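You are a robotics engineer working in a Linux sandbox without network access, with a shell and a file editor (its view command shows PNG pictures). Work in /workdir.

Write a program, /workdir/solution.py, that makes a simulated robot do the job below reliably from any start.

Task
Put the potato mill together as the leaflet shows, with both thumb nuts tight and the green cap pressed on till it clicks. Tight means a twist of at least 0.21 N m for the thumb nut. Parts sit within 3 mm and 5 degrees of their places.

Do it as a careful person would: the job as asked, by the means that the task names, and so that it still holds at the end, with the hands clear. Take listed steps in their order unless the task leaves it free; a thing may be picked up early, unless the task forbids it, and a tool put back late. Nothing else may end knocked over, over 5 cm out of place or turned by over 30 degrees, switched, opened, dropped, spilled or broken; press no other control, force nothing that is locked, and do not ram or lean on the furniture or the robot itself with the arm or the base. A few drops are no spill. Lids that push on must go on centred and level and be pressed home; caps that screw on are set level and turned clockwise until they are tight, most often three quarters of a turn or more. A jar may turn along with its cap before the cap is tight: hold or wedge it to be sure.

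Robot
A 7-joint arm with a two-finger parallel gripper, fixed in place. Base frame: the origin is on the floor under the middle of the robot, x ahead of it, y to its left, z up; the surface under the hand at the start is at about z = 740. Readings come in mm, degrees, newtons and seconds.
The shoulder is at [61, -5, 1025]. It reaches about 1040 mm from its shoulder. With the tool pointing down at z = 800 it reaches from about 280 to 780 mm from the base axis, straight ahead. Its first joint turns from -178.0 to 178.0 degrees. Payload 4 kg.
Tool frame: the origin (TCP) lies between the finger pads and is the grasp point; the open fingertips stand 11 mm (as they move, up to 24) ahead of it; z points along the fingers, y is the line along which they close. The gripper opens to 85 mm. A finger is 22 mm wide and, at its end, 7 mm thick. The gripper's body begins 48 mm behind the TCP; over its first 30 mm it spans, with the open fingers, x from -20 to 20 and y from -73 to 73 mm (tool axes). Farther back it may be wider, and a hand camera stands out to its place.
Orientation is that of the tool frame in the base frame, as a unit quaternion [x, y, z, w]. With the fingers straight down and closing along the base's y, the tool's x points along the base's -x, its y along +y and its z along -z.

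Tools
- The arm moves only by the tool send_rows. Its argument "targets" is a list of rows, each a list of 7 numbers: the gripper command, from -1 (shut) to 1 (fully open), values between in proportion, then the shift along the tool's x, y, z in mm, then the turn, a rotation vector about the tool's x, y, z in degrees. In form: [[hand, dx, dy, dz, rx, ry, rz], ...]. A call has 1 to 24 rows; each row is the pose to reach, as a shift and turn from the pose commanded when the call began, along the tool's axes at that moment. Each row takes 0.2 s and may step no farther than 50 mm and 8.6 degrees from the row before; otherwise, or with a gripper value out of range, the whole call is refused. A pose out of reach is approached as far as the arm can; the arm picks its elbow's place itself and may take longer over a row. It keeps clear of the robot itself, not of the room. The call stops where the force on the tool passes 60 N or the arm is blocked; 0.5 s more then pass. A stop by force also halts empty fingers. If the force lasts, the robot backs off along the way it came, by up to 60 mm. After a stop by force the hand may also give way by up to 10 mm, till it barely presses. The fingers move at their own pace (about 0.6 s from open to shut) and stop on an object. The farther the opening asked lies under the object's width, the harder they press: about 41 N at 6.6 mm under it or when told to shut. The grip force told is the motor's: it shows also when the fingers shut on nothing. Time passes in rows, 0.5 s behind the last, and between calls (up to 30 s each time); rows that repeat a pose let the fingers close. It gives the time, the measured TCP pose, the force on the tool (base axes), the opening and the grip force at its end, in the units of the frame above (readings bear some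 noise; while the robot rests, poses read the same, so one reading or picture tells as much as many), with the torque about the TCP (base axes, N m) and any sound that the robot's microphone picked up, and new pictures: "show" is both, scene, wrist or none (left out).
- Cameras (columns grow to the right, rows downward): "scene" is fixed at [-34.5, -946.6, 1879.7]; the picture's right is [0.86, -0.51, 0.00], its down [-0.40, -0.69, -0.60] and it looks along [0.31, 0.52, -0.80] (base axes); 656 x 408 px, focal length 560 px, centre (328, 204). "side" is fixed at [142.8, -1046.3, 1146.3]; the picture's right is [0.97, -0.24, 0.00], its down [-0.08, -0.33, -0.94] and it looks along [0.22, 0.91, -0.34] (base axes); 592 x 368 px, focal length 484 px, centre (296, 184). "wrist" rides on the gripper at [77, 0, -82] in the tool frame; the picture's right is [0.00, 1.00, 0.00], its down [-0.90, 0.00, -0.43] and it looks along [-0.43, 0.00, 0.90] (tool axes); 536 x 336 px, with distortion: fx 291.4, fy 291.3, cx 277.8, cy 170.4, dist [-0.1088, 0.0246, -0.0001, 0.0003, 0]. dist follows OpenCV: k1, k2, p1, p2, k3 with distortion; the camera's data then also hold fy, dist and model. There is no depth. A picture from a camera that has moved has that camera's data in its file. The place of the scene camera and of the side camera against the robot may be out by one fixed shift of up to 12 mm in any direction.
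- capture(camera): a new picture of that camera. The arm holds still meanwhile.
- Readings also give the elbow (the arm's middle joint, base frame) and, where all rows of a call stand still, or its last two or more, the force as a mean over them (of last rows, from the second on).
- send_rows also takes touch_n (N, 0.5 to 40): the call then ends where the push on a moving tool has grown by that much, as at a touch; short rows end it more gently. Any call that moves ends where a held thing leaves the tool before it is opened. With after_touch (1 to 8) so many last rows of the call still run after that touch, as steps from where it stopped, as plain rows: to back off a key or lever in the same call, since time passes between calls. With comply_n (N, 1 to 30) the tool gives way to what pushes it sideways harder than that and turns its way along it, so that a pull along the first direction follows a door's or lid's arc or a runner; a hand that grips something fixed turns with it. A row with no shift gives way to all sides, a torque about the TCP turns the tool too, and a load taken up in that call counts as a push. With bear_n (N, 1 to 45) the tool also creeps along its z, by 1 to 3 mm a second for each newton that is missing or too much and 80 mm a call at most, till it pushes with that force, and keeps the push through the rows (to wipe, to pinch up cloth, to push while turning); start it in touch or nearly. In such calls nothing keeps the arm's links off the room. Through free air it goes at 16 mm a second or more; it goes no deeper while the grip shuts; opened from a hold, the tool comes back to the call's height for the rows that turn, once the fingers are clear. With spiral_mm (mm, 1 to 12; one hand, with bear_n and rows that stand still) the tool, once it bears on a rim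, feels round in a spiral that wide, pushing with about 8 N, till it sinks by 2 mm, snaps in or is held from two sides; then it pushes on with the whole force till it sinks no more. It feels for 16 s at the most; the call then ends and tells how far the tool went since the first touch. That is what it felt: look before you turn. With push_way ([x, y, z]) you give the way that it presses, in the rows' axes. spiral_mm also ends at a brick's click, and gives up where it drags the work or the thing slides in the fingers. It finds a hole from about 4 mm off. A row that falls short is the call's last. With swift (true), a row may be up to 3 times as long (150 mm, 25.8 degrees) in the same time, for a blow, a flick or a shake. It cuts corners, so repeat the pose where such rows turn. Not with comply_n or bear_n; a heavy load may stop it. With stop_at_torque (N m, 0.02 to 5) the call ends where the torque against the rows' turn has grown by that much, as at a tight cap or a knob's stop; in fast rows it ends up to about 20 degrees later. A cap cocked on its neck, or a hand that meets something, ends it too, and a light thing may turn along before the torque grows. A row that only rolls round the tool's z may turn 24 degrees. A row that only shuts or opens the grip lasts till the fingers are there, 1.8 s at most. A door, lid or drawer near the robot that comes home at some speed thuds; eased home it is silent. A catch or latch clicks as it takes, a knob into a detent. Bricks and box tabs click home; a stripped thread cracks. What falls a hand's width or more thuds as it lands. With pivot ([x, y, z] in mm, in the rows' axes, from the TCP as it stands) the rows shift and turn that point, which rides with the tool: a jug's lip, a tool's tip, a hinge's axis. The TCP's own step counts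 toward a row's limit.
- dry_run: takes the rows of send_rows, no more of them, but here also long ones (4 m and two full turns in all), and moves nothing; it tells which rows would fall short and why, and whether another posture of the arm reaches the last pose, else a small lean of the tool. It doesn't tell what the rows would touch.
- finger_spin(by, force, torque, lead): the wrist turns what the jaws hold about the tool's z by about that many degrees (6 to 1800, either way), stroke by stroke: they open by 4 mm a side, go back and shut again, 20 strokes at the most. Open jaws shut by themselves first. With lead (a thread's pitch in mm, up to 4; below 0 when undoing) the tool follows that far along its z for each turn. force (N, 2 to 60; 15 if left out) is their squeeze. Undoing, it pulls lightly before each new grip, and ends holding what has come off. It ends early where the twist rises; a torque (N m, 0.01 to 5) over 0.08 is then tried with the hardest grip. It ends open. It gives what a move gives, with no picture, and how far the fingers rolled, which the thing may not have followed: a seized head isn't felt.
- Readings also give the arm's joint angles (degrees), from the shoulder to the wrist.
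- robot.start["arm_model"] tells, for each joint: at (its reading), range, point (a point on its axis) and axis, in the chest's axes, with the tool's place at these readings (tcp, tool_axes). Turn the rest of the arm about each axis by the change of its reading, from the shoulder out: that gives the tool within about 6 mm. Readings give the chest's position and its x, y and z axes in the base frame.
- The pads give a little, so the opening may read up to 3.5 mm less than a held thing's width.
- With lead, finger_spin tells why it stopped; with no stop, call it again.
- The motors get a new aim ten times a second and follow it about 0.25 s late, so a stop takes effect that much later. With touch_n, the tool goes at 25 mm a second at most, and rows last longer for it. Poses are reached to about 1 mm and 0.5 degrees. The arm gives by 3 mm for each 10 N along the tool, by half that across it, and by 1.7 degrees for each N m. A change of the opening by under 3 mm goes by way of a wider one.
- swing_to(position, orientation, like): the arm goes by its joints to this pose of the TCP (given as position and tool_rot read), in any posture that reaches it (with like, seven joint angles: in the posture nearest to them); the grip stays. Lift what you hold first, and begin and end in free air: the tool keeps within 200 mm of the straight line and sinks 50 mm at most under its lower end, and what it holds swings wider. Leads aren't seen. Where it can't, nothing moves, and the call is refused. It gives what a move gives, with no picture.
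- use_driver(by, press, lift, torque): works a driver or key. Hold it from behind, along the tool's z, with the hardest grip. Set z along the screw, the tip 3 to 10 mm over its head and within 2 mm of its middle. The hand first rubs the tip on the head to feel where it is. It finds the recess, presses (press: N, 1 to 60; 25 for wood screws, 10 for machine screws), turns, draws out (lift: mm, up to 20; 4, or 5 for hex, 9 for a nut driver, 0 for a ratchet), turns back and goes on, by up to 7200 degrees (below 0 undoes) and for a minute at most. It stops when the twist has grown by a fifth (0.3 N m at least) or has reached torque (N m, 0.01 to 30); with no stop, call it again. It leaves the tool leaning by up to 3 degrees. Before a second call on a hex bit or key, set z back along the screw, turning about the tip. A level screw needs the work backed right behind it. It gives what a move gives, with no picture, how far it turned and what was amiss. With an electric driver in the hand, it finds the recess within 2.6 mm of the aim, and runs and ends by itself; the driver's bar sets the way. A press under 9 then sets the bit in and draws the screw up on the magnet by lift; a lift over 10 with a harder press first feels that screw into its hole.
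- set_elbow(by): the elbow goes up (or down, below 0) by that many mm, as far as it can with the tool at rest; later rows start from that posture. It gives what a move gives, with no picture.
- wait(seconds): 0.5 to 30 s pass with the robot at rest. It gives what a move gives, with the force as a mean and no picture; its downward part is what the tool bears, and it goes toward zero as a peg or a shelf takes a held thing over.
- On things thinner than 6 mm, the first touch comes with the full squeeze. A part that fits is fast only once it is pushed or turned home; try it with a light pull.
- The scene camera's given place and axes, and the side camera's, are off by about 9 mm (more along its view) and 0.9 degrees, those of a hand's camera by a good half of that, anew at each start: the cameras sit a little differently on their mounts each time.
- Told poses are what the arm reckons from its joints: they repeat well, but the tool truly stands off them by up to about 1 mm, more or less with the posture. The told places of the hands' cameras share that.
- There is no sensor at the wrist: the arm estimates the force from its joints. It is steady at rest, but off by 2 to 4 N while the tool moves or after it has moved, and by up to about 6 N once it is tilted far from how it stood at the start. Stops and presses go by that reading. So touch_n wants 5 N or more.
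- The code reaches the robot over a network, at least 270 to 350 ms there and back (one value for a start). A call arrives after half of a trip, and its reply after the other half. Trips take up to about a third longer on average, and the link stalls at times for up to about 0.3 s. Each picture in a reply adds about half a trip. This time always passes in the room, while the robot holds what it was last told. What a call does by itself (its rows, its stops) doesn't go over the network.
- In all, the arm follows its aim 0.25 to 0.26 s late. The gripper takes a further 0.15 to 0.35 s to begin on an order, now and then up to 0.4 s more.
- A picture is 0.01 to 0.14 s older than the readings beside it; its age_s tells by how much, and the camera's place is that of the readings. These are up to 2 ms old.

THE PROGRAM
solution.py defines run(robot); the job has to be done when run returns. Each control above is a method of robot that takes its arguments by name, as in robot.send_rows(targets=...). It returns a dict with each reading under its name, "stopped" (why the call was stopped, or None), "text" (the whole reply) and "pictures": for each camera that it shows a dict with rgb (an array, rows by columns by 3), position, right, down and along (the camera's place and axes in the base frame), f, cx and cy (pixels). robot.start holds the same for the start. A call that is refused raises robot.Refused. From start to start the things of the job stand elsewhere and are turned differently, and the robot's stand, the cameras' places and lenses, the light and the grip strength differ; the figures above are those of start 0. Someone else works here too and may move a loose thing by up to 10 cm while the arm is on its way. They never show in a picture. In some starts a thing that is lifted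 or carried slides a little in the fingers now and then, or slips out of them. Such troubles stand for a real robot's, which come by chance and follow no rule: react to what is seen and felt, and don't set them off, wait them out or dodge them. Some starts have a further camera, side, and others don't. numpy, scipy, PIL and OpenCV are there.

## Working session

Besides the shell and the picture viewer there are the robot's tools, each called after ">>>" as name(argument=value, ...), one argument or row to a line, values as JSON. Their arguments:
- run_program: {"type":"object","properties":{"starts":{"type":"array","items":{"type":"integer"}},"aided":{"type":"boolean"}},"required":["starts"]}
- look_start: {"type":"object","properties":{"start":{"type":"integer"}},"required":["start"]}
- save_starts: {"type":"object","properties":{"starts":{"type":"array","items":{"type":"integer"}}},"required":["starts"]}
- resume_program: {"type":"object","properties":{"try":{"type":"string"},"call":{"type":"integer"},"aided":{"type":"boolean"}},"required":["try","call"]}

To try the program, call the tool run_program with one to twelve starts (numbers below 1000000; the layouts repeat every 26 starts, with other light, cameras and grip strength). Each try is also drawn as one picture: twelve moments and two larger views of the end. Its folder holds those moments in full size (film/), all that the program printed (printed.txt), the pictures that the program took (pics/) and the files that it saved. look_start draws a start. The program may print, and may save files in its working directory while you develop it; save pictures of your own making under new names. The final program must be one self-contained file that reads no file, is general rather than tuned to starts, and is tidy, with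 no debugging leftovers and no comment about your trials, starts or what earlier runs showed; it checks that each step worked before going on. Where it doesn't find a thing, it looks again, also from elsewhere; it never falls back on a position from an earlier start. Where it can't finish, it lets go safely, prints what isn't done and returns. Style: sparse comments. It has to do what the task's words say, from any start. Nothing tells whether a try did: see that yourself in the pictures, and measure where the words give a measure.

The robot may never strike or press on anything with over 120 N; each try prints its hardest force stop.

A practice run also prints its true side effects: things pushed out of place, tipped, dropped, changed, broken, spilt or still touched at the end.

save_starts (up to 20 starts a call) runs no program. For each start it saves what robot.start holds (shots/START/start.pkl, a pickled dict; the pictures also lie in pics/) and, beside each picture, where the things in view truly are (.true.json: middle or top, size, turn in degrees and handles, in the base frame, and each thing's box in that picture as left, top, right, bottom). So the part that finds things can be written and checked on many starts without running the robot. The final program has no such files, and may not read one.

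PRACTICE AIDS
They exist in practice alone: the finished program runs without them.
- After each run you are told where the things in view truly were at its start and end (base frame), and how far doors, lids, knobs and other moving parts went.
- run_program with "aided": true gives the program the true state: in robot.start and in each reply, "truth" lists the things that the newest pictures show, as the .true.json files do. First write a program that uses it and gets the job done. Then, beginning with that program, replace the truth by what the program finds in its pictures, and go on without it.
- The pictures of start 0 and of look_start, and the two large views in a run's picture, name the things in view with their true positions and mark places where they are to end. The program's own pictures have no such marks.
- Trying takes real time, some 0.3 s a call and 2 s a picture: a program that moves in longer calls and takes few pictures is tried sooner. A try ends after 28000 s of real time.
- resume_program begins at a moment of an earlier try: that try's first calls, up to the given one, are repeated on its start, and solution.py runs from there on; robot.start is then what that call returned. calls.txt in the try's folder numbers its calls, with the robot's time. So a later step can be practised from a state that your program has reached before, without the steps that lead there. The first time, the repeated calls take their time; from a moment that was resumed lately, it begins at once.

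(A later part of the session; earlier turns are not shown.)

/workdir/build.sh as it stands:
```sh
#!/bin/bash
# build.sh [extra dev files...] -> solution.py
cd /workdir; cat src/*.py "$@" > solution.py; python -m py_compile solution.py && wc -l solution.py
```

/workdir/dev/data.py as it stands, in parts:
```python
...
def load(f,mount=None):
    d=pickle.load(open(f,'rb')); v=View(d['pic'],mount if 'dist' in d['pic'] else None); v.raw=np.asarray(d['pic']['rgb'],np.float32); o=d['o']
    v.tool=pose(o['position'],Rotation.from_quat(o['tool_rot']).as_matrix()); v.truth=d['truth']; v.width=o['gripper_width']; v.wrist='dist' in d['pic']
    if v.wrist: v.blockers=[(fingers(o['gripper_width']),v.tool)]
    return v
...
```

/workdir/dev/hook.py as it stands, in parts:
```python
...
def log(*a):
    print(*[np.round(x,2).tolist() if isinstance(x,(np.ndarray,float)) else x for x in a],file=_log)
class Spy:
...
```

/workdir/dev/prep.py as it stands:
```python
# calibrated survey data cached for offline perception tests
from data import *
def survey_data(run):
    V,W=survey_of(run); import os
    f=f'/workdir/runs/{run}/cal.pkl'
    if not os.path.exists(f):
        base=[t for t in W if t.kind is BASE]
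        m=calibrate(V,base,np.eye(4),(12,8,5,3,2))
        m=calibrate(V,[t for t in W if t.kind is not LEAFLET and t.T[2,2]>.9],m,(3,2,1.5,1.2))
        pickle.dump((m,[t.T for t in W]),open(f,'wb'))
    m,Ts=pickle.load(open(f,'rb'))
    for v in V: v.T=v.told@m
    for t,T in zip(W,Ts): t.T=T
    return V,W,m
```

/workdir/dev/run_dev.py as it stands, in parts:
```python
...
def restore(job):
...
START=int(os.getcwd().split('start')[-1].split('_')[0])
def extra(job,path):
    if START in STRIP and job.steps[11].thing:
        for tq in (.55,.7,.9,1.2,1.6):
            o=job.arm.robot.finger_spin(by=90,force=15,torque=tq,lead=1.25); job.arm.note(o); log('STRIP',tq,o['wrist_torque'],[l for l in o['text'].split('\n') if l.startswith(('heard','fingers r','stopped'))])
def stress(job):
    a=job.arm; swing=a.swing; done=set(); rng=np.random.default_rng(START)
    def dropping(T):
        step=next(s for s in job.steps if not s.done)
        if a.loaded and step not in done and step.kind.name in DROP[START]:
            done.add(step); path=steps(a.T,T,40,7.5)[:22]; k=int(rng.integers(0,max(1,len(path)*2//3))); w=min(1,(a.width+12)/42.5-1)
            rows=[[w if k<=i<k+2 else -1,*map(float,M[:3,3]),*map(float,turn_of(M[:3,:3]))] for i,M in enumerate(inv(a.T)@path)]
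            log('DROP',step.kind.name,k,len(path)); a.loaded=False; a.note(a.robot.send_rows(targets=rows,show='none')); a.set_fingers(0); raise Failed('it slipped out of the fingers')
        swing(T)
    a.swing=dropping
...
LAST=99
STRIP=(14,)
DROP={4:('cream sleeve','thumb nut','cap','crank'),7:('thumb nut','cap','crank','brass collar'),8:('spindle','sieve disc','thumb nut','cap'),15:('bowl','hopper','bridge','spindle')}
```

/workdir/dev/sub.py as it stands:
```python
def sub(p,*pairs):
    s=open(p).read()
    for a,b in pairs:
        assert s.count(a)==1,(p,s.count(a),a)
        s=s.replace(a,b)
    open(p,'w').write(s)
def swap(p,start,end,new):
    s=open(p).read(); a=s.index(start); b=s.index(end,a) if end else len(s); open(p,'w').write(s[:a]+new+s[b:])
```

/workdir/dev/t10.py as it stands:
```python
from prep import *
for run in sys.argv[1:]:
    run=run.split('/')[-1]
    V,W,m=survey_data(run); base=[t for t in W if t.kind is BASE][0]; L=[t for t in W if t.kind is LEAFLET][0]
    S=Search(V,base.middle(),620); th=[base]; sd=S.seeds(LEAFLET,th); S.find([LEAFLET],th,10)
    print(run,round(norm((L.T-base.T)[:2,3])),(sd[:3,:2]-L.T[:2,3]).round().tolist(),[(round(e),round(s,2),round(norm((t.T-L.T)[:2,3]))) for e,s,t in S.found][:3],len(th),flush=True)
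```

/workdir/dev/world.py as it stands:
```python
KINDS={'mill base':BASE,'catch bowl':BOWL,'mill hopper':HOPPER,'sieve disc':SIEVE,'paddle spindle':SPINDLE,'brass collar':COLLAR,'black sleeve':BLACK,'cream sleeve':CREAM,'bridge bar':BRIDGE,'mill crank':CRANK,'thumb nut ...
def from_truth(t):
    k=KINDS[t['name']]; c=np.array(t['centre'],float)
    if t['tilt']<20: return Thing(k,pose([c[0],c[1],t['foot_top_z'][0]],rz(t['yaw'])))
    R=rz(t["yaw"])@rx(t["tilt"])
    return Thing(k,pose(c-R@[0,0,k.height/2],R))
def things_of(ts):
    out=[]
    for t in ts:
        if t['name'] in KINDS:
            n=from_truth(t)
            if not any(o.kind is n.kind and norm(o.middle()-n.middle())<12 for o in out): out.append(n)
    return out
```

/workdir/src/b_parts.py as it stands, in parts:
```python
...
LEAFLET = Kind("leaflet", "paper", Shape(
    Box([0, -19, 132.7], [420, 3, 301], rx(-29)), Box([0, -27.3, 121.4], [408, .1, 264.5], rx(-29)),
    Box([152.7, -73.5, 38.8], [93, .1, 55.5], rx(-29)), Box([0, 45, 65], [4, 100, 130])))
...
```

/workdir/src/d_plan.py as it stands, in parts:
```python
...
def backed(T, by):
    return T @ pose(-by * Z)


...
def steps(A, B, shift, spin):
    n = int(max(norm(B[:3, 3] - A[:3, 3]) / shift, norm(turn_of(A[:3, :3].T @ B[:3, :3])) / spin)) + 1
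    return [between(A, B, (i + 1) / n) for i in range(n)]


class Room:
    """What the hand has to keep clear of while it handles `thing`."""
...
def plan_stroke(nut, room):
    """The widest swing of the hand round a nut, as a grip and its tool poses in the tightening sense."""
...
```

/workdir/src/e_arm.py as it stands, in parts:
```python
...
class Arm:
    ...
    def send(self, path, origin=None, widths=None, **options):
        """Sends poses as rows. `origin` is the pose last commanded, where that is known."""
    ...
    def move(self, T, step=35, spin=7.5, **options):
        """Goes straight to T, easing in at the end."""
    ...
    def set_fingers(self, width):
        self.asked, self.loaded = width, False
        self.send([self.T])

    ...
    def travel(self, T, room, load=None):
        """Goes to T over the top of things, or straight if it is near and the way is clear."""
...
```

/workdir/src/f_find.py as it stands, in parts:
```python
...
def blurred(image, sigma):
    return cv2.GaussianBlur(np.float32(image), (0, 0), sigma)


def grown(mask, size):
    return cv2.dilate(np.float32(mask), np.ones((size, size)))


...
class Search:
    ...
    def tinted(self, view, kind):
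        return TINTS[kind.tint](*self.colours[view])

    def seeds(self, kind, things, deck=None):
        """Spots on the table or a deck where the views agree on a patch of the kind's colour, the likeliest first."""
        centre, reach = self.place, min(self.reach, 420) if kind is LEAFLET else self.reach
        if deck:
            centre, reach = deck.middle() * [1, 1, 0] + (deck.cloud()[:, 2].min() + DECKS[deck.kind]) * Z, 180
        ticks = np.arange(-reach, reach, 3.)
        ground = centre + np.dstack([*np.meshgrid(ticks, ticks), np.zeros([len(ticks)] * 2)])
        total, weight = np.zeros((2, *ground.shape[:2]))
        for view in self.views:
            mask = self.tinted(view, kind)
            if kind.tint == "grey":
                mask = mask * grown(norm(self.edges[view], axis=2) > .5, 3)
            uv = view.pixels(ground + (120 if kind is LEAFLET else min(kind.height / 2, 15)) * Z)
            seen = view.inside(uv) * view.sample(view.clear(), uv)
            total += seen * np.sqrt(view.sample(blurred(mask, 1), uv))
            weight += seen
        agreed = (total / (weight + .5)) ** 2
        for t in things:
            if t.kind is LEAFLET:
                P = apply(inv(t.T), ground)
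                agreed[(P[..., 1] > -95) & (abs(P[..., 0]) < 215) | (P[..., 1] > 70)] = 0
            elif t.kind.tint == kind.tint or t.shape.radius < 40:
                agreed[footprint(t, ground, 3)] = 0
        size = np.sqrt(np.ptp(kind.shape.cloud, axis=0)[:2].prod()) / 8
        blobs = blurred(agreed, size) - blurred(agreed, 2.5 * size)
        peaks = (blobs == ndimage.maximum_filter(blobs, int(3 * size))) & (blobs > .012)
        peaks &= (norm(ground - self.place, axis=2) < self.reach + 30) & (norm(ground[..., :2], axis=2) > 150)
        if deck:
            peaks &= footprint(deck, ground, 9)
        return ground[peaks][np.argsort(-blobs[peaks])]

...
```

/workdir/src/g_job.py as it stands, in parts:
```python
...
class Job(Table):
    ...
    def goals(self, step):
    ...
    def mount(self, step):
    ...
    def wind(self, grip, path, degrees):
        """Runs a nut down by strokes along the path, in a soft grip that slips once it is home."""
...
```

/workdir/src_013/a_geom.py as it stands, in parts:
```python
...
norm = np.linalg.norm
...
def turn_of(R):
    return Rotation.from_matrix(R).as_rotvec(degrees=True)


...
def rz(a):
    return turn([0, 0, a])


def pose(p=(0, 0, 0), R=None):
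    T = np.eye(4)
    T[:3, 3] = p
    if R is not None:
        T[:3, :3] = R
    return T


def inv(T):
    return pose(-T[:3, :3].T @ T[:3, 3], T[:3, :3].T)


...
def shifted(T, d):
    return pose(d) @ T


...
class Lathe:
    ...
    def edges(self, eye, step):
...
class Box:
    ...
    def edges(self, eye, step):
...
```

```bash
cd /workdir && cat > /tmp/e.py <<'EOF'
import sys; sys.path.insert(0,'dev')
from sub import *
sub('src/f_find.py',
('''            mask = self.tinted(view, kind)
            if kind.tint == "grey":
                mask = mask * grown(norm(self.edges[view], axis=2) > .5, 3)
''','''            mask, sharp = self.tinted(view, kind), norm(self.edges[view], axis=2) > .5
            if kind is LEAFLET:
                mask = blurred(sharp, 12) > .25
            elif kind.tint == "grey":
                mask = mask * grown(sharp, 3)
'''),
('''            elif t.kind.tint == kind.tint or t.shape.radius < 40:
''','''            elif t.kind.tint == kind.tint or t.shape.radius < 40 or kind is LEAFLET:
'''))
EOF
python /tmp/e.py; cd dev;  export OMP_NUM_THREADS=1 OPENBLAS_NUM_THREADS=1; sed -i 's/round(s,2)/float(round(s,2))/' t10.py
(timeout 560 python t10.py ../runs/008_* ../runs/012_start1[23] > /tmp/o1.txt 2>&1 & timeout 560 python t10.py ../runs/013_* ../runs/012_start1[68] > /tmp/o2.txt 2>&1; wait); cat /tmp/o1.txt /tmp/o2.txt
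```

```text
008_start0 269 [[-1.0, -21.0], [-262.0, 393.0], [-460.0, 27.0]] [(118, 0.74, 3), (-56, 0.24, 581), (-110, 0.09, 375)] 2
008_start1 283 [[2.0, 3.0], [209.0, -366.0]] [(126, 0.75, 2), (-108, 0.09, 358)] 2
008_start10 248 [[17.0, -13.0]] [(123, 0.77, 1)] 2
008_start11 304 [[16.0, -20.0], [-383.0, -248.0], [-722.0, -371.0]] [(142, 0.78, 2), (-115, 0.11, 474)] 2
008_start2 246 [[-15.0, -20.0], [-315.0, 361.0]] [(129, 0.79, 3), (-96, 0.14, 596)] 2
008_start3 257 [[18.0, -13.0], [-399.0, -268.0], [165.0, -418.0]] [(111, 0.75, 2), (-88, 0.09, 495), (-158, 0.01, 369)] 2
008_start4 270 [[8.0, -23.0], [-403.0, 25.0], [-289.0, -320.0]] [(112, 0.71, 3), (-98, 0.13, 420), (-125, 0.07, 202)] 2
008_start5 256 [[-4.0, -0.0], [152.0, -369.0]] [(89, 0.71, 2), (-74, 0.21, 279)] 2
008_start6 292 [[17.0, -19.0], [-418.0, -199.0], [-10.0, -487.0]] [(139, 0.79, 1), (-22, 0.29, 570)] 2
008_start7 272 [[6.0, -18.0], [-114.0, -417.0]] [(95, 0.71, 3), (-111, 0.11, 300)] 2
008_start8 261 [[22.0, -3.0], [-455.0, -237.0], [121.0, -354.0]] [(149, 0.8, 2)] 2
008_start9 266 [[14.0, 1.0], [215.0, -380.0]] [(96, 0.72, 2), (-86, 0.14, 428)] 2
012_start12 247 [[-21.0, -22.0], [-252.0, 371.0]] [(95, 0.69, 1), (-101, 0.17, 520)] 2
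012_start13 262 [[8.0, -23.0], [-475.0, -284.0], [332.0, -677.0]] [(64, 0.68, 2), (-93, 0.21, 630), (-34, 0.18, 917)] 2
013_start10 248 [[26.0, -20.0]] [(127, 0.8, 1)] 2
013_start12 247 [[-21.0, -22.0], [-252.0, 371.0]] [(97, 0.7, 1), (-98, 0.18, 521)] 2
013_start14 214 [[1.0, -10.0], [-455.0, -217.0]] [(70, 0.67, 1), (-78, 0.14, 557)] 2
013_start15 254 [[18.0, -11.0], [207.0, -350.0]] [(116, 0.78, 4), (-95, 0.16, 447)] 2
013_start17 212 [[25.0, -16.0], [190.0, -370.0], [-398.0, -226.0]] [(80, 0.65, 1), (-91, 0.05, 647), (-7, 0.39, 555)] 2
013_start2 245 [[-17.0, 10.0], [-293.0, 421.0], [-368.0, -197.0]] [(62, 0.71, 2), (-40, 0.28, 602), (-114, 0.16, 261)] 2
013_start20 248 [[5.0, -1.0]] [(91, 0.7, 3)] 2
013_start23 262 [[11.0, -10.0], [-112.0, -481.0]] [(118, 0.78, 2), (-76, 0.12, 612)] 2
013_start24 259 [[28.0, -2.0], [256.0, -362.0], [-386.0, -320.0]] [(109, 0.76, 3), (-117, 0.13, 400), (-53, 0.24, 629)] 2
013_start4 270 [[2.0, -27.0], [-427.0, 33.0]] [(115, 0.75, 3), (-127, 0.12, 393)] 2
013_start7 272 [[3.0, -27.0], [-96.0, -411.0]] [(85, 0.68, 3), (-113, 0.16, 451)] 2
013_start8 261 [[18.0, 3.0], [-456.0, -231.0]] [(126, 0.78, 3), (8, 0.51, 640)] 2
012_start16 262 [[-0.0, -3.0], [-126.0, -432.0]] [(99, 0.74, 1), (-139, 0.06, 400)] 2
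012_start18 280 [[37.0, -9.0], [-437.0, -189.0], [265.0, -699.0]] [(113, 0.75, 0), (-84, 0.05, 535), (-1, 0.43, 957)] 2
```

```bash
cd /workdir && cat > /tmp/e.py <<'EOF'
import sys; sys.path.insert(0,'dev')
from sub import *
swap('dev/run_dev.py','def extra(job,path):','def stress(job):','')
sub('dev/run_dev.py',("path=steps(a.T,T,40,7.5)[:22]; k=int(rng.integers(0,max(1,len(path)*2//3)));","path=steps(a.T,T,40,7.5)[:21]; k=int(rng.integers(0,max(1,len(path)*2//3))); path=(path+[path[-1]]*3)[:k+3];"),('STRIP=(14,)\n',''))
EOF
python /tmp/e.py; ./build.sh dev/hook.py dev/world.py dev/run_dev.py; grep -n "=====" runs/013_start20/log.txt | tail -6; grep "stroke" runs/013_*/log.txt | cut -c1-150; head -3 runs/013_start20/calls.txt; grep "^real" runs/013_*/log.txt
```

```text
1730 solution.py
320:===== brass collar 217 452
352:===== bridge 239 493
384:===== thumb nut 261 532
427:===== thumb nut 292 764
472:===== crank 325 1004
504:===== cap 347 1042
runs/013_start10/log.txt:stroke 0.0 23 [66.19, 38.56, 0.0, 75.51, -0.02, 65.75, 87.75] [66.19, 38.56, 0.0, 75.51, -0.02, 65.75, -88.25]
runs/013_start10/log.txt:  #380 finger_spin {'by': 1800, 'force': 15, 'torque': 0.4, 'lead': 1.25} t 873.0 p [281.9, 505.7, 919.0] F [-1, 1, 0] w 44.4
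runs/013_start10/log.txt:  #382 finger_spin {'by': 1800, 'force': 15, 'torque': 0.4, 'lead': 1.25} t 947.5 p [282.2, 506.3, 919.3] F [-1, 0, -1] w 44.
runs/013_start10/log.txt:  #384 finger_spin {'by': 1800, 'force': 15, 'torque': 0.4, 'lead': 1.25} t 1014.2 p [282.1, 506.0, 919.9] F [0, 0, -2] w 44.
runs/013_start10/log.txt:  #386 finger_spin {'by': 1800, 'force': 15, 'torque': 0.4, 'lead': 1.25} t 1081.8 p [281.3, 505.9, 919.7] F [-1, -1, -2] w 4
runs/013_start10/log.txt:  #388 finger_spin {'by': 1800, 'force': 15, 'torque': 0.4, 'lead': 1.25} t 1119.1 p [282.1, 506.0, 921.9] F [-1, -1, -1] w 4
runs/013_start10/log.txt:stroke 0.0 23 [85.07, 27.75, 0.0, 95.41, 0.14, 56.65, 84.9] [85.07, 27.75, 0.0, 95.41, 0.14, 56.65, -91.1]
runs/013_start10/log.txt:  #416 finger_spin {'by': 1800, 'force': 15, 'torque': 0.4, 'lead': 1.25} t 1239.4 p [99.7, 460.2, 917.8] F [1, 1, 1] w 44.8 
runs/013_start10/log.txt:  #418 finger_spin {'by': 1800, 'force': 15, 'torque': 0.4, 'lead': 1.25} t 1304.6 p [99.6, 460.2, 916.9] F [0, -1, -1] w 44.
runs/013_start10/log.txt:  #420 finger_spin {'by': 1800, 'force': 15, 'torque': 0.4, 'lead': 1.25} t 1370.3 p [99.5, 460.3, 917.3] F [-1, 0, -2] w 45.
runs/013_start10/log.txt:  #422 finger_spin {'by': 1800, 'force': 15, 'torque': 0.4, 'lead': 1.25} t 1438.3 p [99.5, 459.9, 918.3] F [-1, -1, -2] w 44
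runs/013_start10/log.txt:  #424 finger_spin {'by': 1800, 'force': 15, 'torque': 0.4, 'lead': 1.25} t 1502.9 p [100.0, 460.1, 918.4] F [-1, 1, 0] w 45.
runs/013_start10/log.txt:  #426 finger_spin {'by': 1800, 'force': 15, 'torque': 0.4, 'lead': 1.25} t 1574.1 p [99.1, 460.2, 919.0] F [-2, 0, 0] w 44.8
runs/013_start10/log.txt:  #428 finger_spin {'by': 1800, 'force': 15, 'torque': 0.4, 'lead': 1.25} t 1654.5 p [99.5, 460.4, 918.1] F [0, -2, -2] w 45.
runs/013_start10/log.txt:  #435 finger_spin {'by': 1800, 'force': 15, 'torque': 0.4, 'lead': 1.25} t 1737.8 p [99.1, 460.3, 918.0] F [0, -1, -2] w 45.
runs/013_start10/log.txt:  #437 finger_spin {'by': 1800, 'force': 15, 'torque': 0.4, 'lead': 1.25} t 1811.6 p [99.4, 459.7, 918.5] F [1, -1, -2] w 44.
runs/013_start12/log.txt:stroke 0.0 23 [-20.85, 19.58, -0.0, 109.02, -0.19, 51.29, 89.81] [-20.85, 19.58, -0.0, 109.02, -0.19, 51.29, -86.19]
runs/013_start12/log.txt:  #293 finger_spin {'by': 1800, 'force': 15, 'torque': 0.4, 'lead': 1.25} t 614.3 p [423.8, -137.0, 917.8] F [-1, 0, -2] w 44
runs/013_start12/log.txt:  #295 finger_spin {'by': 1800, 'force': 15, 'torque': 0.4, 'lead': 1.25} t 675.6 p [423.8, -137.1, 917.3] F [0, 0, -2] w 44.
runs/013_start12/log.txt:  #297 finger_spin {'by': 1800, 'force': 15, 'torque': 0.4, 'lead': 1.25} t 738.3 p [422.5, -137.7, 920.7] F [1, 0, -2] w 44.
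runs/013_start12/log.txt:  #299 finger_spin {'by': 1800, 'force': 15, 'torque': 0.4, 'lead': 1.25} t 800.2 p [423.1, -137.4, 921.5] F [0, 0, -1] w 44.
runs/013_start12/log.txt:  #301 finger_spin {'by': 1800, 'force': 15, 'torque': 0.4, 'lead': 1.25} t 859.0 p [423.4, -137.2, 921.6] F [0, 0, -1] w 44.
runs/013_start12/log.txt:stroke 0.0 23 [-15.14, 41.06, -0.0, 70.75, -0.19, 68.15, 84.04] [-15.14, 41.06, -0.0, 70.75, -0.19, 68.15, -91.96]
runs/013_start12/log.txt:  #329 finger_spin {'by': 1800, 'force': 15, 'torque': 0.4, 'lead': 1.25} t 978.5 p [611.2, -147.2, 918.3] F [-1, -1, 0] w 44
runs/013_start12/log.txt:  #331 finger_spin {'by': 1800, 'force': 15, 'torque': 0.4, 'lead': 1.25} t 1040.0 p [612.0, -147.6, 918.9] F [-1, -1, -1] w 
runs/013_start12/log.txt:  #333 finger_spin {'by': 1800, 'force': 15, 'torque': 0.4, 'lead': 1.25} t 1106.4 p [611.4, -147.6, 918.4] F [0, 1, -1] w 44
runs/013_start12/log.txt:  #335 finger_spin {'by': 1800, 'force': 15, 'torque': 0.4, 'lead': 1.25} t 1175.9 p [612.0, -148.3, 920.5] F [0, -1, -1] w 4
runs/013_start12/log.txt:  #337 finger_spin {'by': 1800, 'force': 15, 'torque': 0.4, 'lead': 1.25} t 1235.6 p [611.7, -147.5, 920.5] F [0, -1, -2] w 4
runs/013_start14/log.txt:stroke 0.0 23 [79.11, 46.95, 0.0, 59.14, 0.21, 73.82, 91.87] [79.11, 46.95, 0.0, 59.14, 0.21, 73.82, -84.13]
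runs/013_start14/log.txt:  #275 finger_spin {'by': 1800, 'force': 15, 'torque': 0.4, 'lead': 1.25} t 626.6 p [178.0, 600.6, 917.2] F [-2, 0, -1] w 44.
runs/013_start14/log.txt:  #277 finger_spin {'by': 1800, 'force': 15, 'torque': 0.4, 'lead': 1.25} t 700.6 p [178.5, 600.1, 917.6] F [0, 0, 0] w 44.7 
runs/013_start14/log.txt:  #279 finger_spin {'by': 1800, 'force': 15, 'torque': 0.4, 'lead': 1.25} t 742.0 p [177.6, 600.6, 920.0] F [-2, 0, -2] w 44.
runs/013_start14/log.txt:stroke 0.0 23 [95.0, 46.75, -3.59, 59.54, 2.82, 73.89, 88.7] [95.0, 46.75, -3.59, 59.54, 2.82, 73.89, -87.3]
runs/013_start14/log.txt:  #308 finger_spin {'by': 1800, 'force': 15, 'torque': 0.4, 'lead': 1.25} t 863.3 p [-9.9, 603.7, 918.1] F [-1, 2, -1] w 44.1
runs/013_start14/log.txt:  #310 finger_spin {'by': 1800, 'force': 15, 'torque': 0.4, 'lead': 1.25} t 926.9 p [-9.7, 603.9, 920.0] F [0, -1, -1] w 44.3
runs/013_start14/log.txt:  #312 finger_spin {'by': 1800, 'force': 15, 'torque': 0.4, 'lead': 1.25} t 985.3 p [-9.8, 604.5, 918.8] F [-2, 1, -1] w 43.7
runs/013_start14/log.txt:  #313 finger_spin {'by': 90, 'force': 15, 'torque': 0.55, 'lead': 1.25} t 994.6 p [-10.6, 604.8, 918.4] F [0, -2, -1] w 44.3
runs/013_start14/log.txt:  #314 finger_spin {'by': 90, 'force': 15, 'torque': 0.7, 'lead': 1.25} t 1018.1 p [-10.9, 604.5, 918.9] F [0, 0, -2] w 44.3 
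runs/013_start14/log.txt:  #315 finger_spin {'by': 90, 'force': 15, 'torque': 0.9, 'lead': 1.25} t 1033.0 p [-9.9, 603.8, 918.6] F [-1, 1, -2] w 44.3 
runs/013_start14/log.txt:  #316 finger_spin {'by': 90, 'force': 15, 'torque': 1.2, 'lead': 1.25} t 1054.3 p [-10.4, 604.2, 918.8] F [-1, -1, -1] w 44.
runs/013_start14/log.txt:  #317 finger_spin {'by': 90, 'force': 15, 'torque': 1.6, 'lead': 1.25} t 1068.9 p [-9.7, 603.3, 918.6] F [-2, -2, -2] w 44.3
runs/013_start20/log.txt:stroke 0.0 23 [68.06, 47.02, -0.0, 59.04, 0.04, 73.69, 88.94] [68.06, 47.02, -0.0, 59.04, 0.04, 73.69, -87.06]
runs/013_start20/log.txt:  #285 finger_spin {'by': 1800, 'force': 15, 'torque': 0.4, 'lead': 1.25} t 646.2 p [287.5, 567.4, 917.0] F [1, 2, 1] w 44.1 
runs/013_start20/log.txt:  #287 finger_spin {'by': 1800, 'force': 15, 'torque': 0.4, 'lead': 1.25} t 720.1 p [287.8, 568.4, 918.3] F [0, -1, 0] w 43.3
runs/013_start20/log.txt:  #289 finger_spin {'by': 1800, 'force': 15, 'torque': 0.4, 'lead': 1.25} t 760.2 p [288.0, 567.5, 919.1] F [1, -1, -1] w 44.
runs/013_start20/log.txt:stroke 0.0 23 [85.55, 37.3, -0.0, 78.21, 0.28, 64.27, 87.17] [85.55, 37.3, -0.0, 78.21, 0.28, 64.27, -88.83]
runs/013_start20/log.txt:  #318 finger_spin {'by': 1800, 'force': 15, 'torque': 0.4, 'lead': 1.25} t 886.0 p [102.3, 538.5, 917.6] F [0, -1, 0] w 44.1
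runs/013_start20/log.txt:  #320 finger_spin {'by': 1800, 'force': 15, 'torque': 0.4, 'lead': 1.25} t 959.9 p [101.9, 538.7, 916.5] F [1, -1, 0] w 44.1
runs/013_start20/log.txt:  #322 finger_spin {'by': 1800, 'force': 15, 'torque': 0.4, 'lead': 1.25} t 999.9 p [102.0, 538.5, 918.6] F [1, -2, 0] w 44.1
runs/013_start23/log.txt:stroke 0.0 23 [95.0, 36.32, -9.93, 80.33, 6.49, 64.04, 91.18] [95.0, 36.32, -9.93, 80.33, 6.49, 64.04, -84.82]
runs/013_start23/log.txt:  #353 finger_spin {'by': 1800, 'force': 15, 'torque': 0.4, 'lead': 1.25} t 791.8 p [-42.5, 517.3, 918.5] F [0, -1, 1] w 44.8
runs/013_start23/log.txt:  #355 finger_spin {'by': 1800, 'force': 15, 'torque': 0.4, 'lead': 1.25} t 855.7 p [-42.1, 516.6, 917.2] F [0, -1, 1] w 44.8
runs/013_start23/log.txt:  #357 finger_spin {'by': 1800, 'force': 15, 'torque': 0.4, 'lead': 1.25} t 922.6 p [-42.2, 516.6, 918.2] F [-2, -2, -1] w 45
runs/013_start23/log.txt:  #359 finger_spin {'by': 1800, 'force': 15, 'torque': 0.4, 'lead': 1.25} t 948.1 p [-40.4, 518.4, 919.9] F [0, -1, 1] w 43.7
runs/013_start23/log.txt:stroke 0.0 23 [80.24, 31.06, 0.0, 89.52, 0.01, 59.36, 85.0] [80.24, 31.06, 0.0, 89.52, 0.01, 59.36, -91.0]
runs/013_start23/log.txt:  #386 finger_spin {'by': 1800, 'force': 15, 'torque': 0.4, 'lead': 1.25} t 1077.6 p [142.7, 481.4, 915.8] F [0, -2, 0] w 44.
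runs/013_start23/log.txt:  #388 finger_spin {'by': 1800, 'force': 15, 'torque': 0.4, 'lead': 1.25} t 1101.9 p [141.9, 481.0, 921.1] F [-1, -1, -1] w 2
runs/013_start23/log.txt:  #390 finger_spin {'by': 1800, 'force': 15, 'torque': 0.4, 'lead': 1.25} t 1124.8 p [142.0, 481.0, 921.0] F [-2, -2, -1] w 2
runs/013_start23/log.txt:  #392 finger_spin {'by': 1800, 'force': 15, 'torque': 0.4, 'lead': 1.25} t 1149.1 p [142.3, 481.0, 921.2] F [-2, -2, -1] w 2
runs/013_start23/log.txt:  #394 finger_spin {'by': 1800, 'force': 15, 'torque': 0.4, 'lead': 1.25} t 1173.8 p [142.6, 481.4, 921.4] F [-1, 0, -1] w 28
runs/013_start23/log.txt:  #396 finger_spin {'by': 1800, 'force': 15, 'torque': 0.4, 'lead': 1.25} t 1197.3 p [142.4, 481.4, 921.0] F [-1, -1, 1] w 28
runs/013_start23/log.txt:  #398 finger_spin {'by': 1800, 'force': 15, 'torque': 0.4, 'lead': 1.25} t 1220.3 p [142.0, 481.0, 920.8] F [-2, -1, 0] w 28
runs/013_start23/log.txt:  #407 finger_spin {'by': 1800, 'force': 15, 'torque': 0.4, 'lead': 1.25} t 1316.9 p [143.4, 482.1, 915.8] F [2, -1, -1] w 44
runs/013_start23/log.txt:  #409 finger_spin {'by': 1800, 'force': 15, 'torque': 0.4, 'lead': 1.25} t 1341.1 p [141.9, 481.2, 921.0] F [0, 0, -2] w 29.
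runs/013_start23/log.txt:  #411 finger_spin {'by': 1800, 'force': 15, 'torque': 0.4, 'lead': 1.25} t 1364.6 p [142.3, 481.3, 920.7] F [-1, -1, -2] w 2
runs/013_start23/log.txt:  #413 finger_spin {'by': 1800, 'force': 15, 'torque': 0.4, 'lead': 1.25} t 1388.4 p [142.4, 481.3, 921.1] F [-1, 0, -2] w 29
runs/013_start23/log.txt:  #415 finger_spin {'by': 1800, 'force': 15, 'torque': 0.4, 'lead': 1.25} t 1411.9 p [141.7, 481.1, 921.1] F [-1, 0, -2] w 29
runs/013_start23/log.txt:  #417 finger_spin {'by': 1800, 'force': 15, 'torque': 0.4, 'lead': 1.25} t 1435.6 p [142.1, 481.4, 921.3] F [0, 0, -2] w 29.
runs/013_start23/log.txt:  #419 finger_spin {'by': 1800, 'force': 15, 'torque': 0.4, 'lead': 1.25} t 1459.3 p [142.5, 481.6, 921.1] F [-1, -1, 0] w 28
runs/013_start23/log.txt:  #428 finger_spin {'by': 1800, 'force': 15, 'torque': 0.4, 'lead': 1.25} t 1558.5 p [142.9, 482.5, 918.8] F [0, 0, 0] w 45.2
runs/013_start23/log.txt:  #430 finger_spin {'by': 1800, 'force': 15, 'torque': 0.4, 'lead': 1.25} t 1606.7 p [143.1, 482.1, 919.3] F [0, 0, -1] w 44.
runs/013_start24/log.txt:stroke 0.0 23 [89.87, 43.47, 0.0, 65.98, -0.1, 70.53, 90.61] [89.87, 43.47, 0.0, 65.98, -0.1, 70.53, -85.39]
runs/013_start24/log.txt:  #266 finger_spin {'by': 1800, 'force': 15, 'torque': 0.4, 'lead': 1.25} t 577.8 p [61.6, 587.3, 916.1] F [-1, -2, 0] w 44.8
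runs/013_start24/log.txt:  #268 finger_spin {'by': 1800, 'force': 15, 'torque': 0.4, 'lead': 1.25} t 639.7 p [61.7, 587.2, 917.0] F [-1, -2, -2] w 44.
runs/013_start24/log.txt:  #270 finger_spin {'by': 1800, 'force': 15, 'torque': 0.4, 'lead': 1.25} t 696.4 p [63.1, 587.2, 919.7] F [-3, -2, -2] w 45.
runs/013_start24/log.txt:stroke 0.0 23 [77.17, 25.01, 0.0, 100.15, -0.18, 54.82, 87.07] [77.17, 25.01, 0.0, 100.15, -0.18, 54.82, -88.93]
runs/013_start24/log.txt:  #297 finger_spin {'by': 1800, 'force': 15, 'torque': 0.4, 'lead': 1.25} t 808.1 p [156.5, 425.0, 917.4] F [-1, 0, -1] w 44.
runs/013_start24/log.txt:  #299 finger_spin {'by': 1800, 'force': 15, 'torque': 0.4, 'lead': 1.25} t 873.0 p [156.5, 425.4, 916.6] F [-1, -3, 0] w 44.
runs/013_start24/log.txt:  #301 finger_spin {'by': 1800, 'force': 15, 'torque': 0.4, 'lead': 1.25} t 938.0 p [156.4, 424.6, 918.2] F [-1, -2, -2] w 44
1 1.1 s send_rows
2 3.0 s send_rows
3 9.6 s swing_to
runs/013_start10/log.txt:real 4029.65 cpu 135.29 sim 1910.2
runs/013_start12/log.txt:real 2879.29 cpu 80.36 sim 1326.7
runs/013_start14/log.txt:real 2540.29 cpu 108.31 sim 1168.0
runs/013_start15/log.txt:real 757.44 cpu 82.01 sim 383.4
runs/013_start17/log.txt:real 1429.41 cpu 115.08 sim 714.6
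runs/013_start2/log.txt:real 1395.44 cpu 118.81 sim 759.0
runs/013_start20/log.txt:real 2343.43 cpu 92.95 sim 1084.7
runs/013_start23/log.txt:real 3716.01 cpu 139.53 sim 1726.8
runs/013_start24/log.txt:real 2202.43 cpu 79.66 sim 1028.0
runs/013_start4/log.txt:real 1945.29 cpu 154.17 sim 1135.6
runs/013_start7/log.txt:real 1401.18 cpu 93.41 sim 742.8
runs/013_start8/log.txt:real 1486.93 cpu 298.51 sim 773.5
```

>>> resume_program(
  try="013_start20",
  call=261,
  aided=true,
)

```text
start 20: the program ran to its end; ended at 945 s after 139 calls; force stops 0; side effects: none; picture: runs/014_start20/film.png
truly, at the start (base frame, mm): mill base middle [195.0, 553.0, 821.0], turned 9.0 degrees; catch bowl middle [-110.0, 407.0, 766.0], turned -111.0 degrees; mill hopper middle [-133.0, 642.0, 766.0], turned 105.0 degrees; sieve disc middle [393.0, 317.0, 749.0], turned 20.0 degrees; paddle spindle middle [532.0, 712.0, 788.0], turned -160.0 degrees; brass collar middle [280.0, 397.0, 752.0], turned -78.0 degrees; black sleeve middle [600.0, 384.0, 770.0], turned -149.0 degrees; cream sleeve middle [609.0, 548.0, 766.0], turned -63.0 degrees; black sleeve middle [633.0, 751.0, 770.0], turned 150.0 degrees; cream sleeve middle [550.0, 371.0, 766.0], turned -94.0 degrees; bridge bar middle [141.0, 388.0, 746.0], turned 5.0 degrees; mill crank middle [575.0, 469.0, 765.0], turned -18.0 degrees; thumb nut middle [501.0, 390.0, 747.0], turned 43.0 degrees; thumb nut middle [366.0, 443.0, 747.0], turned -120.0 degrees; end cap middle [-1.0, 344.0, 749.0], turned 130.0 degrees
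truly, at the end (base frame, mm): mill base middle [195.0, 553.0, 821.0], turned 9.0 degrees; catch bowl middle [194.0, 553.0, 784.0], turned 153.0 degrees; mill hopper middle [195.0, 553.0, 844.0], turned 9.0 degrees; sieve disc middle [196.0, 553.0, 831.0], turned 77.0 degrees; paddle spindle middle [195.0, 553.0, 872.0], turned -170.0 degrees; brass collar middle [195.0, 553.0, 865.0], turned -23.0 degrees; black sleeve middle [288.0, 567.0, 788.0], turned -77.0 degrees; cream sleeve middle [102.0, 539.0, 852.0], turned -99.0 degrees; black sleeve middle [102.0, 538.0, 788.0], turned -133.0 degrees; cream sleeve middle [287.0, 567.0, 852.0], turned -161.0 degrees; bridge bar middle [194.0, 553.0, 884.0], turned 8.0 degrees; mill crank middle [196.0, 553.0, 919.0], turned 10.0 degrees; thumb nut middle [288.0, 567.0, 897.0], turned -6.0 degrees; thumb nut middle [102.0, 538.0, 897.0], turned 171.0 degrees; end cap middle [195.0, 553.0, 918.0], turned 138.0 degrees; leaflet middle [203.0, 801.0, 873.0], turned 2.0 degrees
done
```

```bash
cd /workdir && grep -v '^  #' runs/014_start20/log.txt | cut -c1-170 | head -60; grep -n -A32 "^stroke" runs/014_start20/log.txt | head -34 | cut -c1-230
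```

```text
restored /workdir/runs/013_start20/state0261.pkl
===== thumb nut 0 533
plan [('thumb nut', 0, 3)] 0
pick thumb nut lean 0.0 cost 2.82 support 0.83 moved 1.03 TRUE-est [-1.9, 0.0, -0.5] c [501, 390, 747] yaw 43.0/-135 tilt 0/0.0
width 30.0 29
in hand 0.84 0.84 shift [-0.08, 0.62, -0.09] turn [-0.02, 0.02, 0.0] TRUE-est [-2.1, -0.0, 0.7] c [267, 558, 931] yaw 22.0/-156 tilt 0/0.2
mate [124, 114] [-0.44, -0.48, -0.27] [-0.03, -0.04, 0.14] TRUE-est [-1.0, 0.3, 1.3] c [195, 553, 821] yaw 9.0/9 tilt 0/0.2
in hand 0.79 0.79 shift [-0.04, 0.05, 0.02] turn [-0.04, 0.0, 0.0] TRUE-est [-1.7, -0.2, 0.2] c [287, 567, 921] yaw 22.0/-156 tilt 0/0.1
mate [210, 197] [0.1, 0.06, -0.18] [0.05, -0.03, -0.03] TRUE-est [-1.1, 0.3, 1.5] c [195, 553, 821] yaw 9.0/9 tilt 0/0.3
down left 1.76 rise 12.0 [0.53, 0.31] [1.7, 3.8, 7.6]
placed 0.81 [0.05, -0.09, 0.0] TRUE-est [-0.8, 1.0, 2.0] c [288, 568, 905] yaw 22.0/-156 tilt 0/0.3
stroke 0.0 12 [68.04, 47.0, 0.0, 59.1, 0.02, 73.6, 88.98] [68.04, 47.0, 0.0, 59.1, 0.02, 73.6, -87.02]
wrench stopped in row 20: the torque grew by the amount asked; the commanded pose is now the measured one -0.12 41.0 -22.31
held twist -0.21
wrench stopped in row 7: the torque grew by the amount asked; the commanded pose is now the measured one -0.24 40.4 -4.93
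held twist -0.22
placed 0.82 [1.48, 0.98, 0.0] TRUE-est [-2.2, -1.0, 0.7] c [288, 567, 897] yaw -6.0/9 tilt 0/0.3
===== thumb nut 47 696
plan [('thumb nut', 0, 3)] 0
pick thumb nut lean 0.0 cost 3.22 support 0.84 moved 0.68 TRUE-est [-2.7, -0.3, -0.5] c [366, 443, 747] yaw -120.0/-120 tilt 0/0.0
width 30.0 29
in hand 0.78 0.78 shift [-0.33, 0.56, -0.26] turn [-0.03, 0.08, -0.0] TRUE-est [-1.9, -0.3, 0.4] c [81, 527, 930] yaw -162.0/-157 tilt 0/0.4
mate [74, 67] [0.52, -0.08, 0.19] [-0.01, -0.13, -0.37] TRUE-est [-1.4, 0.4, 1.3] c [195, 553, 821] yaw 9.0/9 tilt 0/0.4
in hand 0.83 0.83 shift [-0.09, 0.03, 0.11] turn [-0.05, -0.0, 0.0] TRUE-est [-0.9, 0.4, 0.2] c [102, 538, 920] yaw -162.0/-156 tilt 1/0.4
mate [87, 81] [-0.03, -0.08, 0.16] [-0.01, -0.0, 0.01] TRUE-est [-1.4, 0.5, 1.1] c [195, 553, 821] yaw 9.0/9 tilt 0/0.4
down left 2.07 rise 12.0 [-0.06, -0.04] [2.1, -3.4, 7.4]
placed 0.87 [0.03, 0.02, 0.0] TRUE-est [-1.2, -0.0, 2.4] c [102, 538, 905] yaw -163.0/-156 tilt 0/0.4
stroke 0.0 12 [85.57, 37.25, -0.0, 78.31, 0.27, 64.18, 86.99] [85.57, 37.25, -0.0, 78.31, 0.27, 64.18, -89.01]
wrench stopped in row 17: the torque grew by the amount asked; the commanded pose is now the measured one -0.21 40.3 -17.85
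held twist -0.05
wrench stopped in row 17: the torque grew by the amount asked; the commanded pose is now the measured one -0.15 40.9 -18.55
held twist -0.1
placed 0.84 [0.91, 1.63, 0.0] TRUE-est [-2.0, -1.7, 1.1] c [102, 538, 897] yaw 170.0/9 tilt 0/0.4
===== crank 95 860
plan [('crank', 0, 6)] 0
pick crank lean 0.0 cost 5.69 support 0.71 moved 0.82 TRUE-est [-2.1, -0.0, 0.0] c [575, 469, 765] yaw -18.0/-18 tilt 0/0.0
width 22.0 21.5
in hand 0.67 0.67 shift [-0.25, 0.61, -0.33] turn [0.03, 0.24, -0.29] TRUE-est [-2.0, 0.1, 0.2] c [200, 522, 966] yaw 9.0/9 tilt 0/0.3
mate [129, 101] [-0.06, 0.12, 0.0] [-0.07, -0.77, 0.22] TRUE-est [-1.8, 0.4, 0.6] c [195, 553, 872] yaw -170.0/-171 tilt 1/1.1
in hand 0.59 0.59 shift [-0.24, 0.03, 0.32] turn [-0.03, 0.08, 0.05] TRUE-est [-2.0, 0.4, 0.8] c [194, 553, 957] yaw 9.0/9 tilt 1/0.3
mate [84, 69] [0.23, 0.04, 0.0] [-0.03, -0.07, -0.07] TRUE-est [-2.0, 0.3, 0.6] c [195, 553, 872] yaw -170.0/-171 tilt 1/1.1
down left 0.83 rise 25.5 [-0.1, -0.0] [1.0, -1.5, -1.4]
placed 0.61 [0.23, 0.09, 0.0] TRUE-est [-0.8, 0.1, 0.6] c [196, 553, 919] yaw 9.0/9 tilt 3/0.0
===== cap 117 903
plan [('cap', -12, 4)] 0
pick cap lean -12.0 cost 4.05 support 0.7 moved 0.39 TRUE-est [-2.4, -1.1, 0.0] c [-1, 344, 749] yaw 130.0/-90 tilt 0/0.0
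width 20.1 20
in hand 0.61 0.61 shift [-0.28, 0.69, -0.21] turn [-0.01, 0.02, 0.0] TRUE-est [-2.5, -0.9, 0.3] c [198, 530, 950] yaw 138.0/-81 tilt 0/0.2
mate [257, 189] [0.35, 1.19, 0.0] [1.45, 0.52, 0.33] TRUE-est [-2.8, 0.3, 0.6] c [195, 553, 872] yaw -171.0/-171 tilt 1/1.3
in hand 0.67 0.67 shift [0.06, 0.1, 0.22] turn [0.01, -0.01, -0.0] TRUE-est [-2.2, -1.1, 0.8] c [195, 551, 940] yaw 138.0/-81 tilt 1/0.6
mate [506, 372] [0.16, 0.14, 0.0] [0.35, 0.06, 0.01] TRUE-est [-3.0, 0.5, 0.6] c [195, 553, 872] yaw -171.0/-171 tilt 1/1.6
down left 0.33 rise 11.5 [-0.16, 0.08] [0.0, 0.8, 1.1]
placed 0.63 [-0.08, 0.88, 0.0] TRUE-est [-2.6, 0.6, 1.6] c [195, 553, 918] yaw 138.0/-81 tilt 0/0.4
DONE
real 882.98 cpu 9.07 sim 945.1
32:stroke 0.0 12 [68.04, 47.0, 0.0, 59.1, 0.02, 73.6, 88.98] [68.04, 47.0, 0.0, 59.1, 0.02, 73.6, -87.02]
33-  #21 send_rows {'n': 1, 'to': [0.0, 0.0, 0.0, 0.0, 0.0, 0.0, 0.0]} t 572.7 p [286.3, 565.7, 980.5] F [1, 0, -1] w 42.9 q [68, 45, 1, 51, -1, 84, -44]  
34-  #22 swing_to {} t 580.5 p [286.5, 566.7, 961.3] F [0, -1, 0] w 42.9 q [68, 45, -1, 54, 1, 80, 88]  
35-  #23 send_rows {'touch_n': 10, 'n': 10, 'to': [0.0, -0.6, -0.1, 40.1, 0.2, -0.1, -0.2]} t 583.4 p [287.7, 566.9, 921.2] F [2, -2, 1] w 42.9 q [67, 47, -2, 59, 1, 74, 89]  
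36-  #24 send_rows {'touch_n': 10, 'n': 4, 'to': [0.0, 0.5, -0.5, 5.0, 0.1, 0.0, 0.2]} t 585.0 p [286.8, 565.7, 915.6] F [1, -2, -1] w 42.9 q [67, 47, -2, 60, 1, 73, 88]  
37-  #25 send_rows {'n': 24, 'to': [0.0, 0.0, 0.0, 0.0, 0.0, 0.0, 0.0]} t 592.3 p [286.7, 566.1, 915.6] F [-1, 0, 0] w 43.3 q [46, 59, -61, 58, 49, 86, 63]  
38-  #26 send_rows {'n': 24, 'to': [0.0, 0.0, 0.0, 0.0, 0.0, 0.0, 0.0]} t 599.2 p [287.2, 566.5, 915.8] F [0, -2, 0] w 43.7 q [46, 59, -61, 57, 49, 86, 63]  
39-  #27 send_rows {'n': 24, 'to': [0.0, 0.0, 0.0, 0.0, 0.0, 0.0, 0.0]} t 606.0 p [287.1, 566.5, 915.7] F [2, -2, 2] w 42.9 q [46, 59, -61, 58, 49, 85, 63]  
40-  #28 send_rows {'n': 24, 'to': [0.0, 0.0, 0.0, 0.0, 0.0, 0.0, 0.0]} t 613.2 p [287.3, 566.4, 915.3] F [0, -3, 0] w 42.9 q [46, 59, -61, 58, 49, 86, 63]  
41-  #29 send_rows {'n': 24, 'to': [0.0, 0.0, 0.0, 0.0, 0.0, 0.0, 0.0]} t 620.0 p [288.1, 565.8, 916.2] F [0, -2, 0] w 43.3 q [46, 59, -61, 58, 50, 86, 63]  
42-  #30 send_rows {'n': 24, 'to': [0.0, 0.0, 0.0, 0.0, 0.0, 0.0, 0.0]} t 626.7 p [287.1, 566.0, 916.2] F [1, -3, 0] w 43.7 q [46, 59, -61, 58, 49, 86, 63]  
43-  #31 send_rows {'n': 24, 'to': [0.0, 0.0, 0.0, 0.0, 0.0, 0.0, 0.0]} t 633.6 p [287.9, 566.4, 916.0] F [-1, -1, 0] w 43.7 q [46, 59, -62, 58, 50, 86, 63]  
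44-  #32 send_rows {'n': 24, 'to': [0.0, 0.0, 0.0, 0.0, 0.0, 0.0, 0.0]} t 640.2 p [287.6, 566.3, 916.1] F [1, -1, 0] w 43.7 q [46, 59, -61, 58, 49, 86, 62]  
45-  #33 send_rows {'n': 24, 'to': [0.0, 0.0, 0.0, 0.0, 0.0, 0.0, 0.0]} t 646.6 p [287.7, 565.9, 915.7] F [0, -2, 0] w 42.9 q [46, 59, -61, 58, 50, 86, 63]  
46-  #34 send_rows {'n': 24, 'to': [0.0, 0.0, 0.0, 0.0, 0.0, 0.0, 0.0]} t 653.4 p [287.5, 566.2, 916.2] F [1, -2, 0] w 43.3 q [46, 59, -62, 58, 50, 86, 62]  
47-  #35 send_rows {'n': 24, 'to': [0.0, 0.0, 0.0, 0.0, 0.0, 0.0, 0.0]} t 660.2 p [287.6, 566.4, 916.0] F [1, -2, 1] w 43.3 q [46, 59, -61, 57, 49, 86, 63]  
48-  #36 send_rows {'n': 24, 'to': [0.0, 0.0, 0.0, 0.0, 0.0, 0.0, 0.0]} t 666.9 p [287.7, 566.1, 916.1] F [0, 0, -1] w 43.7 q [46, 59, -61, 58, 49, 86, 63]  
49-  #37 send_rows {'n': 24, 'to': [0.0, 0.0, 0.0, 0.0, 0.0, 0.0, 0.0]} t 673.5 p [287.3, 566.0, 915.7] F [1, -3, 0] w 42.9 q [46, 59, -61, 58, 49, 86, 63]  
50-  #38 send_rows {'n': 1, 'to': [-1.0, 0.0, 0.0, 0.0, 0.0, 0.0, 0.0]} t 675.5 p [287.7, 567.4, 916.5] F [1, 1, -1] w 30.0 q [46, 59, -61, 57, 49, 86, 63]  
51-  #39 send_rows {'stop_at_torque': 0.4, 'n': 20, 'to': [-1.0, -0.0, -0.0, -0.0, -0.0, 0.0, 24.0]} t 682.8 p [287.6, 567.5, 915.5] F [2, -2, 0] w 28.9 q [47, 58, -56, 58, 45, 83, 42] stopped in row 20: the torque grew by the amo
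52-wrench stopped in row 20: the torque grew by the amount asked; the commanded pose is now the measured one -0.12 41.0 -22.31
53-  #40 send_rows {'n': 1, 'to': [0.0, 0.0, 0.0, 0.0, 0.0, 0.0, 0.0]} t 684.3 p [287.7, 567.5, 915.6] F [1, -2, 0] w 42.9 q [47, 58, -56, 58, 45, 84, 42]  
54-held twist -0.21
55-  #41 send_rows {'n': 4, 'to': [0.0, -0.1, -1.0, -0.6, 0.0, -0.0, -22.2]} t 685.9 p [287.6, 566.8, 916.0] F [2, -4, 0] w 42.9 q [46, 58, -60, 58, 48, 84, 63]  
56-  #42 send_rows {'n': 1, 'to': [-1.0, 0.0, 0.0, 0.0, 0.0, 0.0, 0.0]} t 687.9 p [287.6, 567.2, 916.0] F [3, -1, 0] w 29.6 q [46, 58, -60, 58, 48, 84, 63]  
57-  #43 send_rows {'stop_at_torque': 0.4, 'n': 20, 'to': [-1.0, -0.0, -0.0, -0.0, -0.0, 0.0, 24.0]} t 690.9 p [287.6, 567.2, 915.9] F [2, 0, -1] w 29.6 q [46, 58, -59, 58, 47, 84, 59] stopped in row 7: the torque grew by the amou
58-wrench stopped in row 7: the torque grew by the amount asked; the commanded pose is now the measured one -0.24 40.4 -4.93
59-  #44 send_rows {'n': 1, 'to': [0.0, 0.0, 0.0, 0.0, 0.0, 0.0, 0.0]} t 692.4 p [287.6, 567.2, 915.9] F [1, -1, -1] w 43.3 q [46, 58, -59, 58, 47, 84, 59]  
60-held twist -0.22
61-  #45 send_rows {'n': 2, 'to': [0.0, 0.2, -0.7, -0.3, 0.4, -0.0, -4.7]} t 693.6 p [286.4, 566.4, 915.9] F [0, -2, -2] w 43.3 q [46, 58, -59, 58, 47, 84, 64]  
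62-  #46 send_rows {'n': 6, 'to': [0.0, 0.0, -0.0, -60.0, 0.0, 0.0, 0.0]} t 695.7 p [287.3, 566.1, 976.7] F [1, -2, 0] w 43.3 q [48, 55, -60, 51, 45, 92, 67]  
63-  #47 capture wrist
64-placed 0.82 [1.48, 0.98, 0.0] TRUE-est [-2.2, -1.0, 0.7] c [288, 567, 897] yaw -6.0/9 tilt 0/0.3
--
```

```bash
cd /workdir && cat > dev/exp2.py <<'EOF'
def run(robot):
    robot=Spy(robot); job=Job(robot); restore(job); arm=job.arm
    log([ (j['at'],j['range']) for j in robot.r.start['arm_model']['joints']] if 'arm_model' in robot.r.start and 'joints' in robot.r.start['arm_model'] else list(robot.r.start))
    step=job.steps[10]; job.mount(step); nut=step.thing; nut.T=job.goals(step)[0]
    grip,path=plan_stroke(nut,Room(job.things,nut))
    arm.set_fingers(grip.open); arm.travel(backed(path[0],45),Room(job.things)); arm.move(shifted(path[0],5*Z),5); arm.move(path[0],2)
    def truth():
        o=robot.capture(camera='wrist'); t=[t for t in o['truth'] if t['name']=='thumb nut' and t['centre'][2]>850]; b=[t for t in o['truth'] if t['name']=='mill base']
        return [(x['yaw'],x['centre'][2]) for x in t],[x['yaw'] for x in b]
    log('t0',truth())
    arm.send(path,path[0],[grip.width-3]*len(path)); log('half',arm.q,arm.reply['wrist_torque'],truth()); arm.send(path[::-1],path[-1],[grip.open]*len(path)); log('back',arm.q,truth())
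    for i in range(12):
        job.wind(grip,path,1); log('wind',i,truth())
    def at(a): return nut.T@pose(R=rz(-a))@inv(nut.T)@path[0]
    def seq(angles,a0,w):
        for a in angles:
            arm.asked=w; arm.send([at(a)]*3,at(a0)); a0=a
            log('A',a,'meas',-turn_of(arm.T[:3,:3]@path[0][:3,:3].T)[2],'tq',arm.reply['wrist_torque'],'F',arm.reply['force'],'w',arm.width,arm.reply['gripper_force'],truth())
        return a0
    a=seq([0,2,4,6,4,2,0],0,grip.open)
    a=seq([0,0,1,2,3,4,6,8,10,13,16,20,25,30,36,42],a,0)
    a=seq([42,42,36,30,24,18,12,6,0],a,grip.open)
    a=seq([0,0,1,2,3,4,6,8,10,13,16,20,19,18,17,16,15,14,12,10,7,4,0,-5,-10],a,0)
    a=seq([-10,-5,0],a,grip.open)
    arm.move(backed(arm.T,60),12)
EOF
./build.sh dev/hook.py dev/world.py dev/run_dev.py dev/exp2.py; python - <<'EOF'
import pickle
s=pickle.load(open('/workdir/shots/0/start.pkl','rb')); m=s['arm_model']; print(m if not isinstance(m,dict) else {k:(v if k!='joints' else [(j['at'],j['range']) for j in v]) for k,v in m.items()})
EOF
```

```text
1755 solution.py
{'at': [11.22, 30.25, 42.69, 83.68, -20.78, 74.17, -146.76], 'range': [[-175.0, 175.0], [-126.0, 126.0], [-175.0, 175.0], [2.0, 145.0], [-175.0, 175.0], [-117.0, 117.0], [-175.0, 175.0]], 'point': [[60.0, 0.0, -128.4], [61.0, -5.3, 0.0], [166.3, 9.1, 181.7], [273.0, 35.1, 361.3], [443.4, -69.5, 302.2], [528.7, -125.3, 273.3], [528.8, -125.1, 105.8]], 'axis': [[0.0, 0.0, 1.0], [-0.1946, 0.9809, 0.0], [-0.4942, -0.0981, -0.8638], [0.4314, 0.835, -0.3416], [-0.8046, 0.5274, 0.273], [0.5482, 0.8364, -0.0002], [0.0003, 0.0001, 1.0]], 'slides': [False, False, False, False, False, False, False], 'tcp': [528.7, -125.1, -36.2], 'tool_axes': [[-1.0, 0.0, 0.0003], [0.0, 1.0, -0.0001], [-0.0003, -0.0001, -1.0]]}
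```

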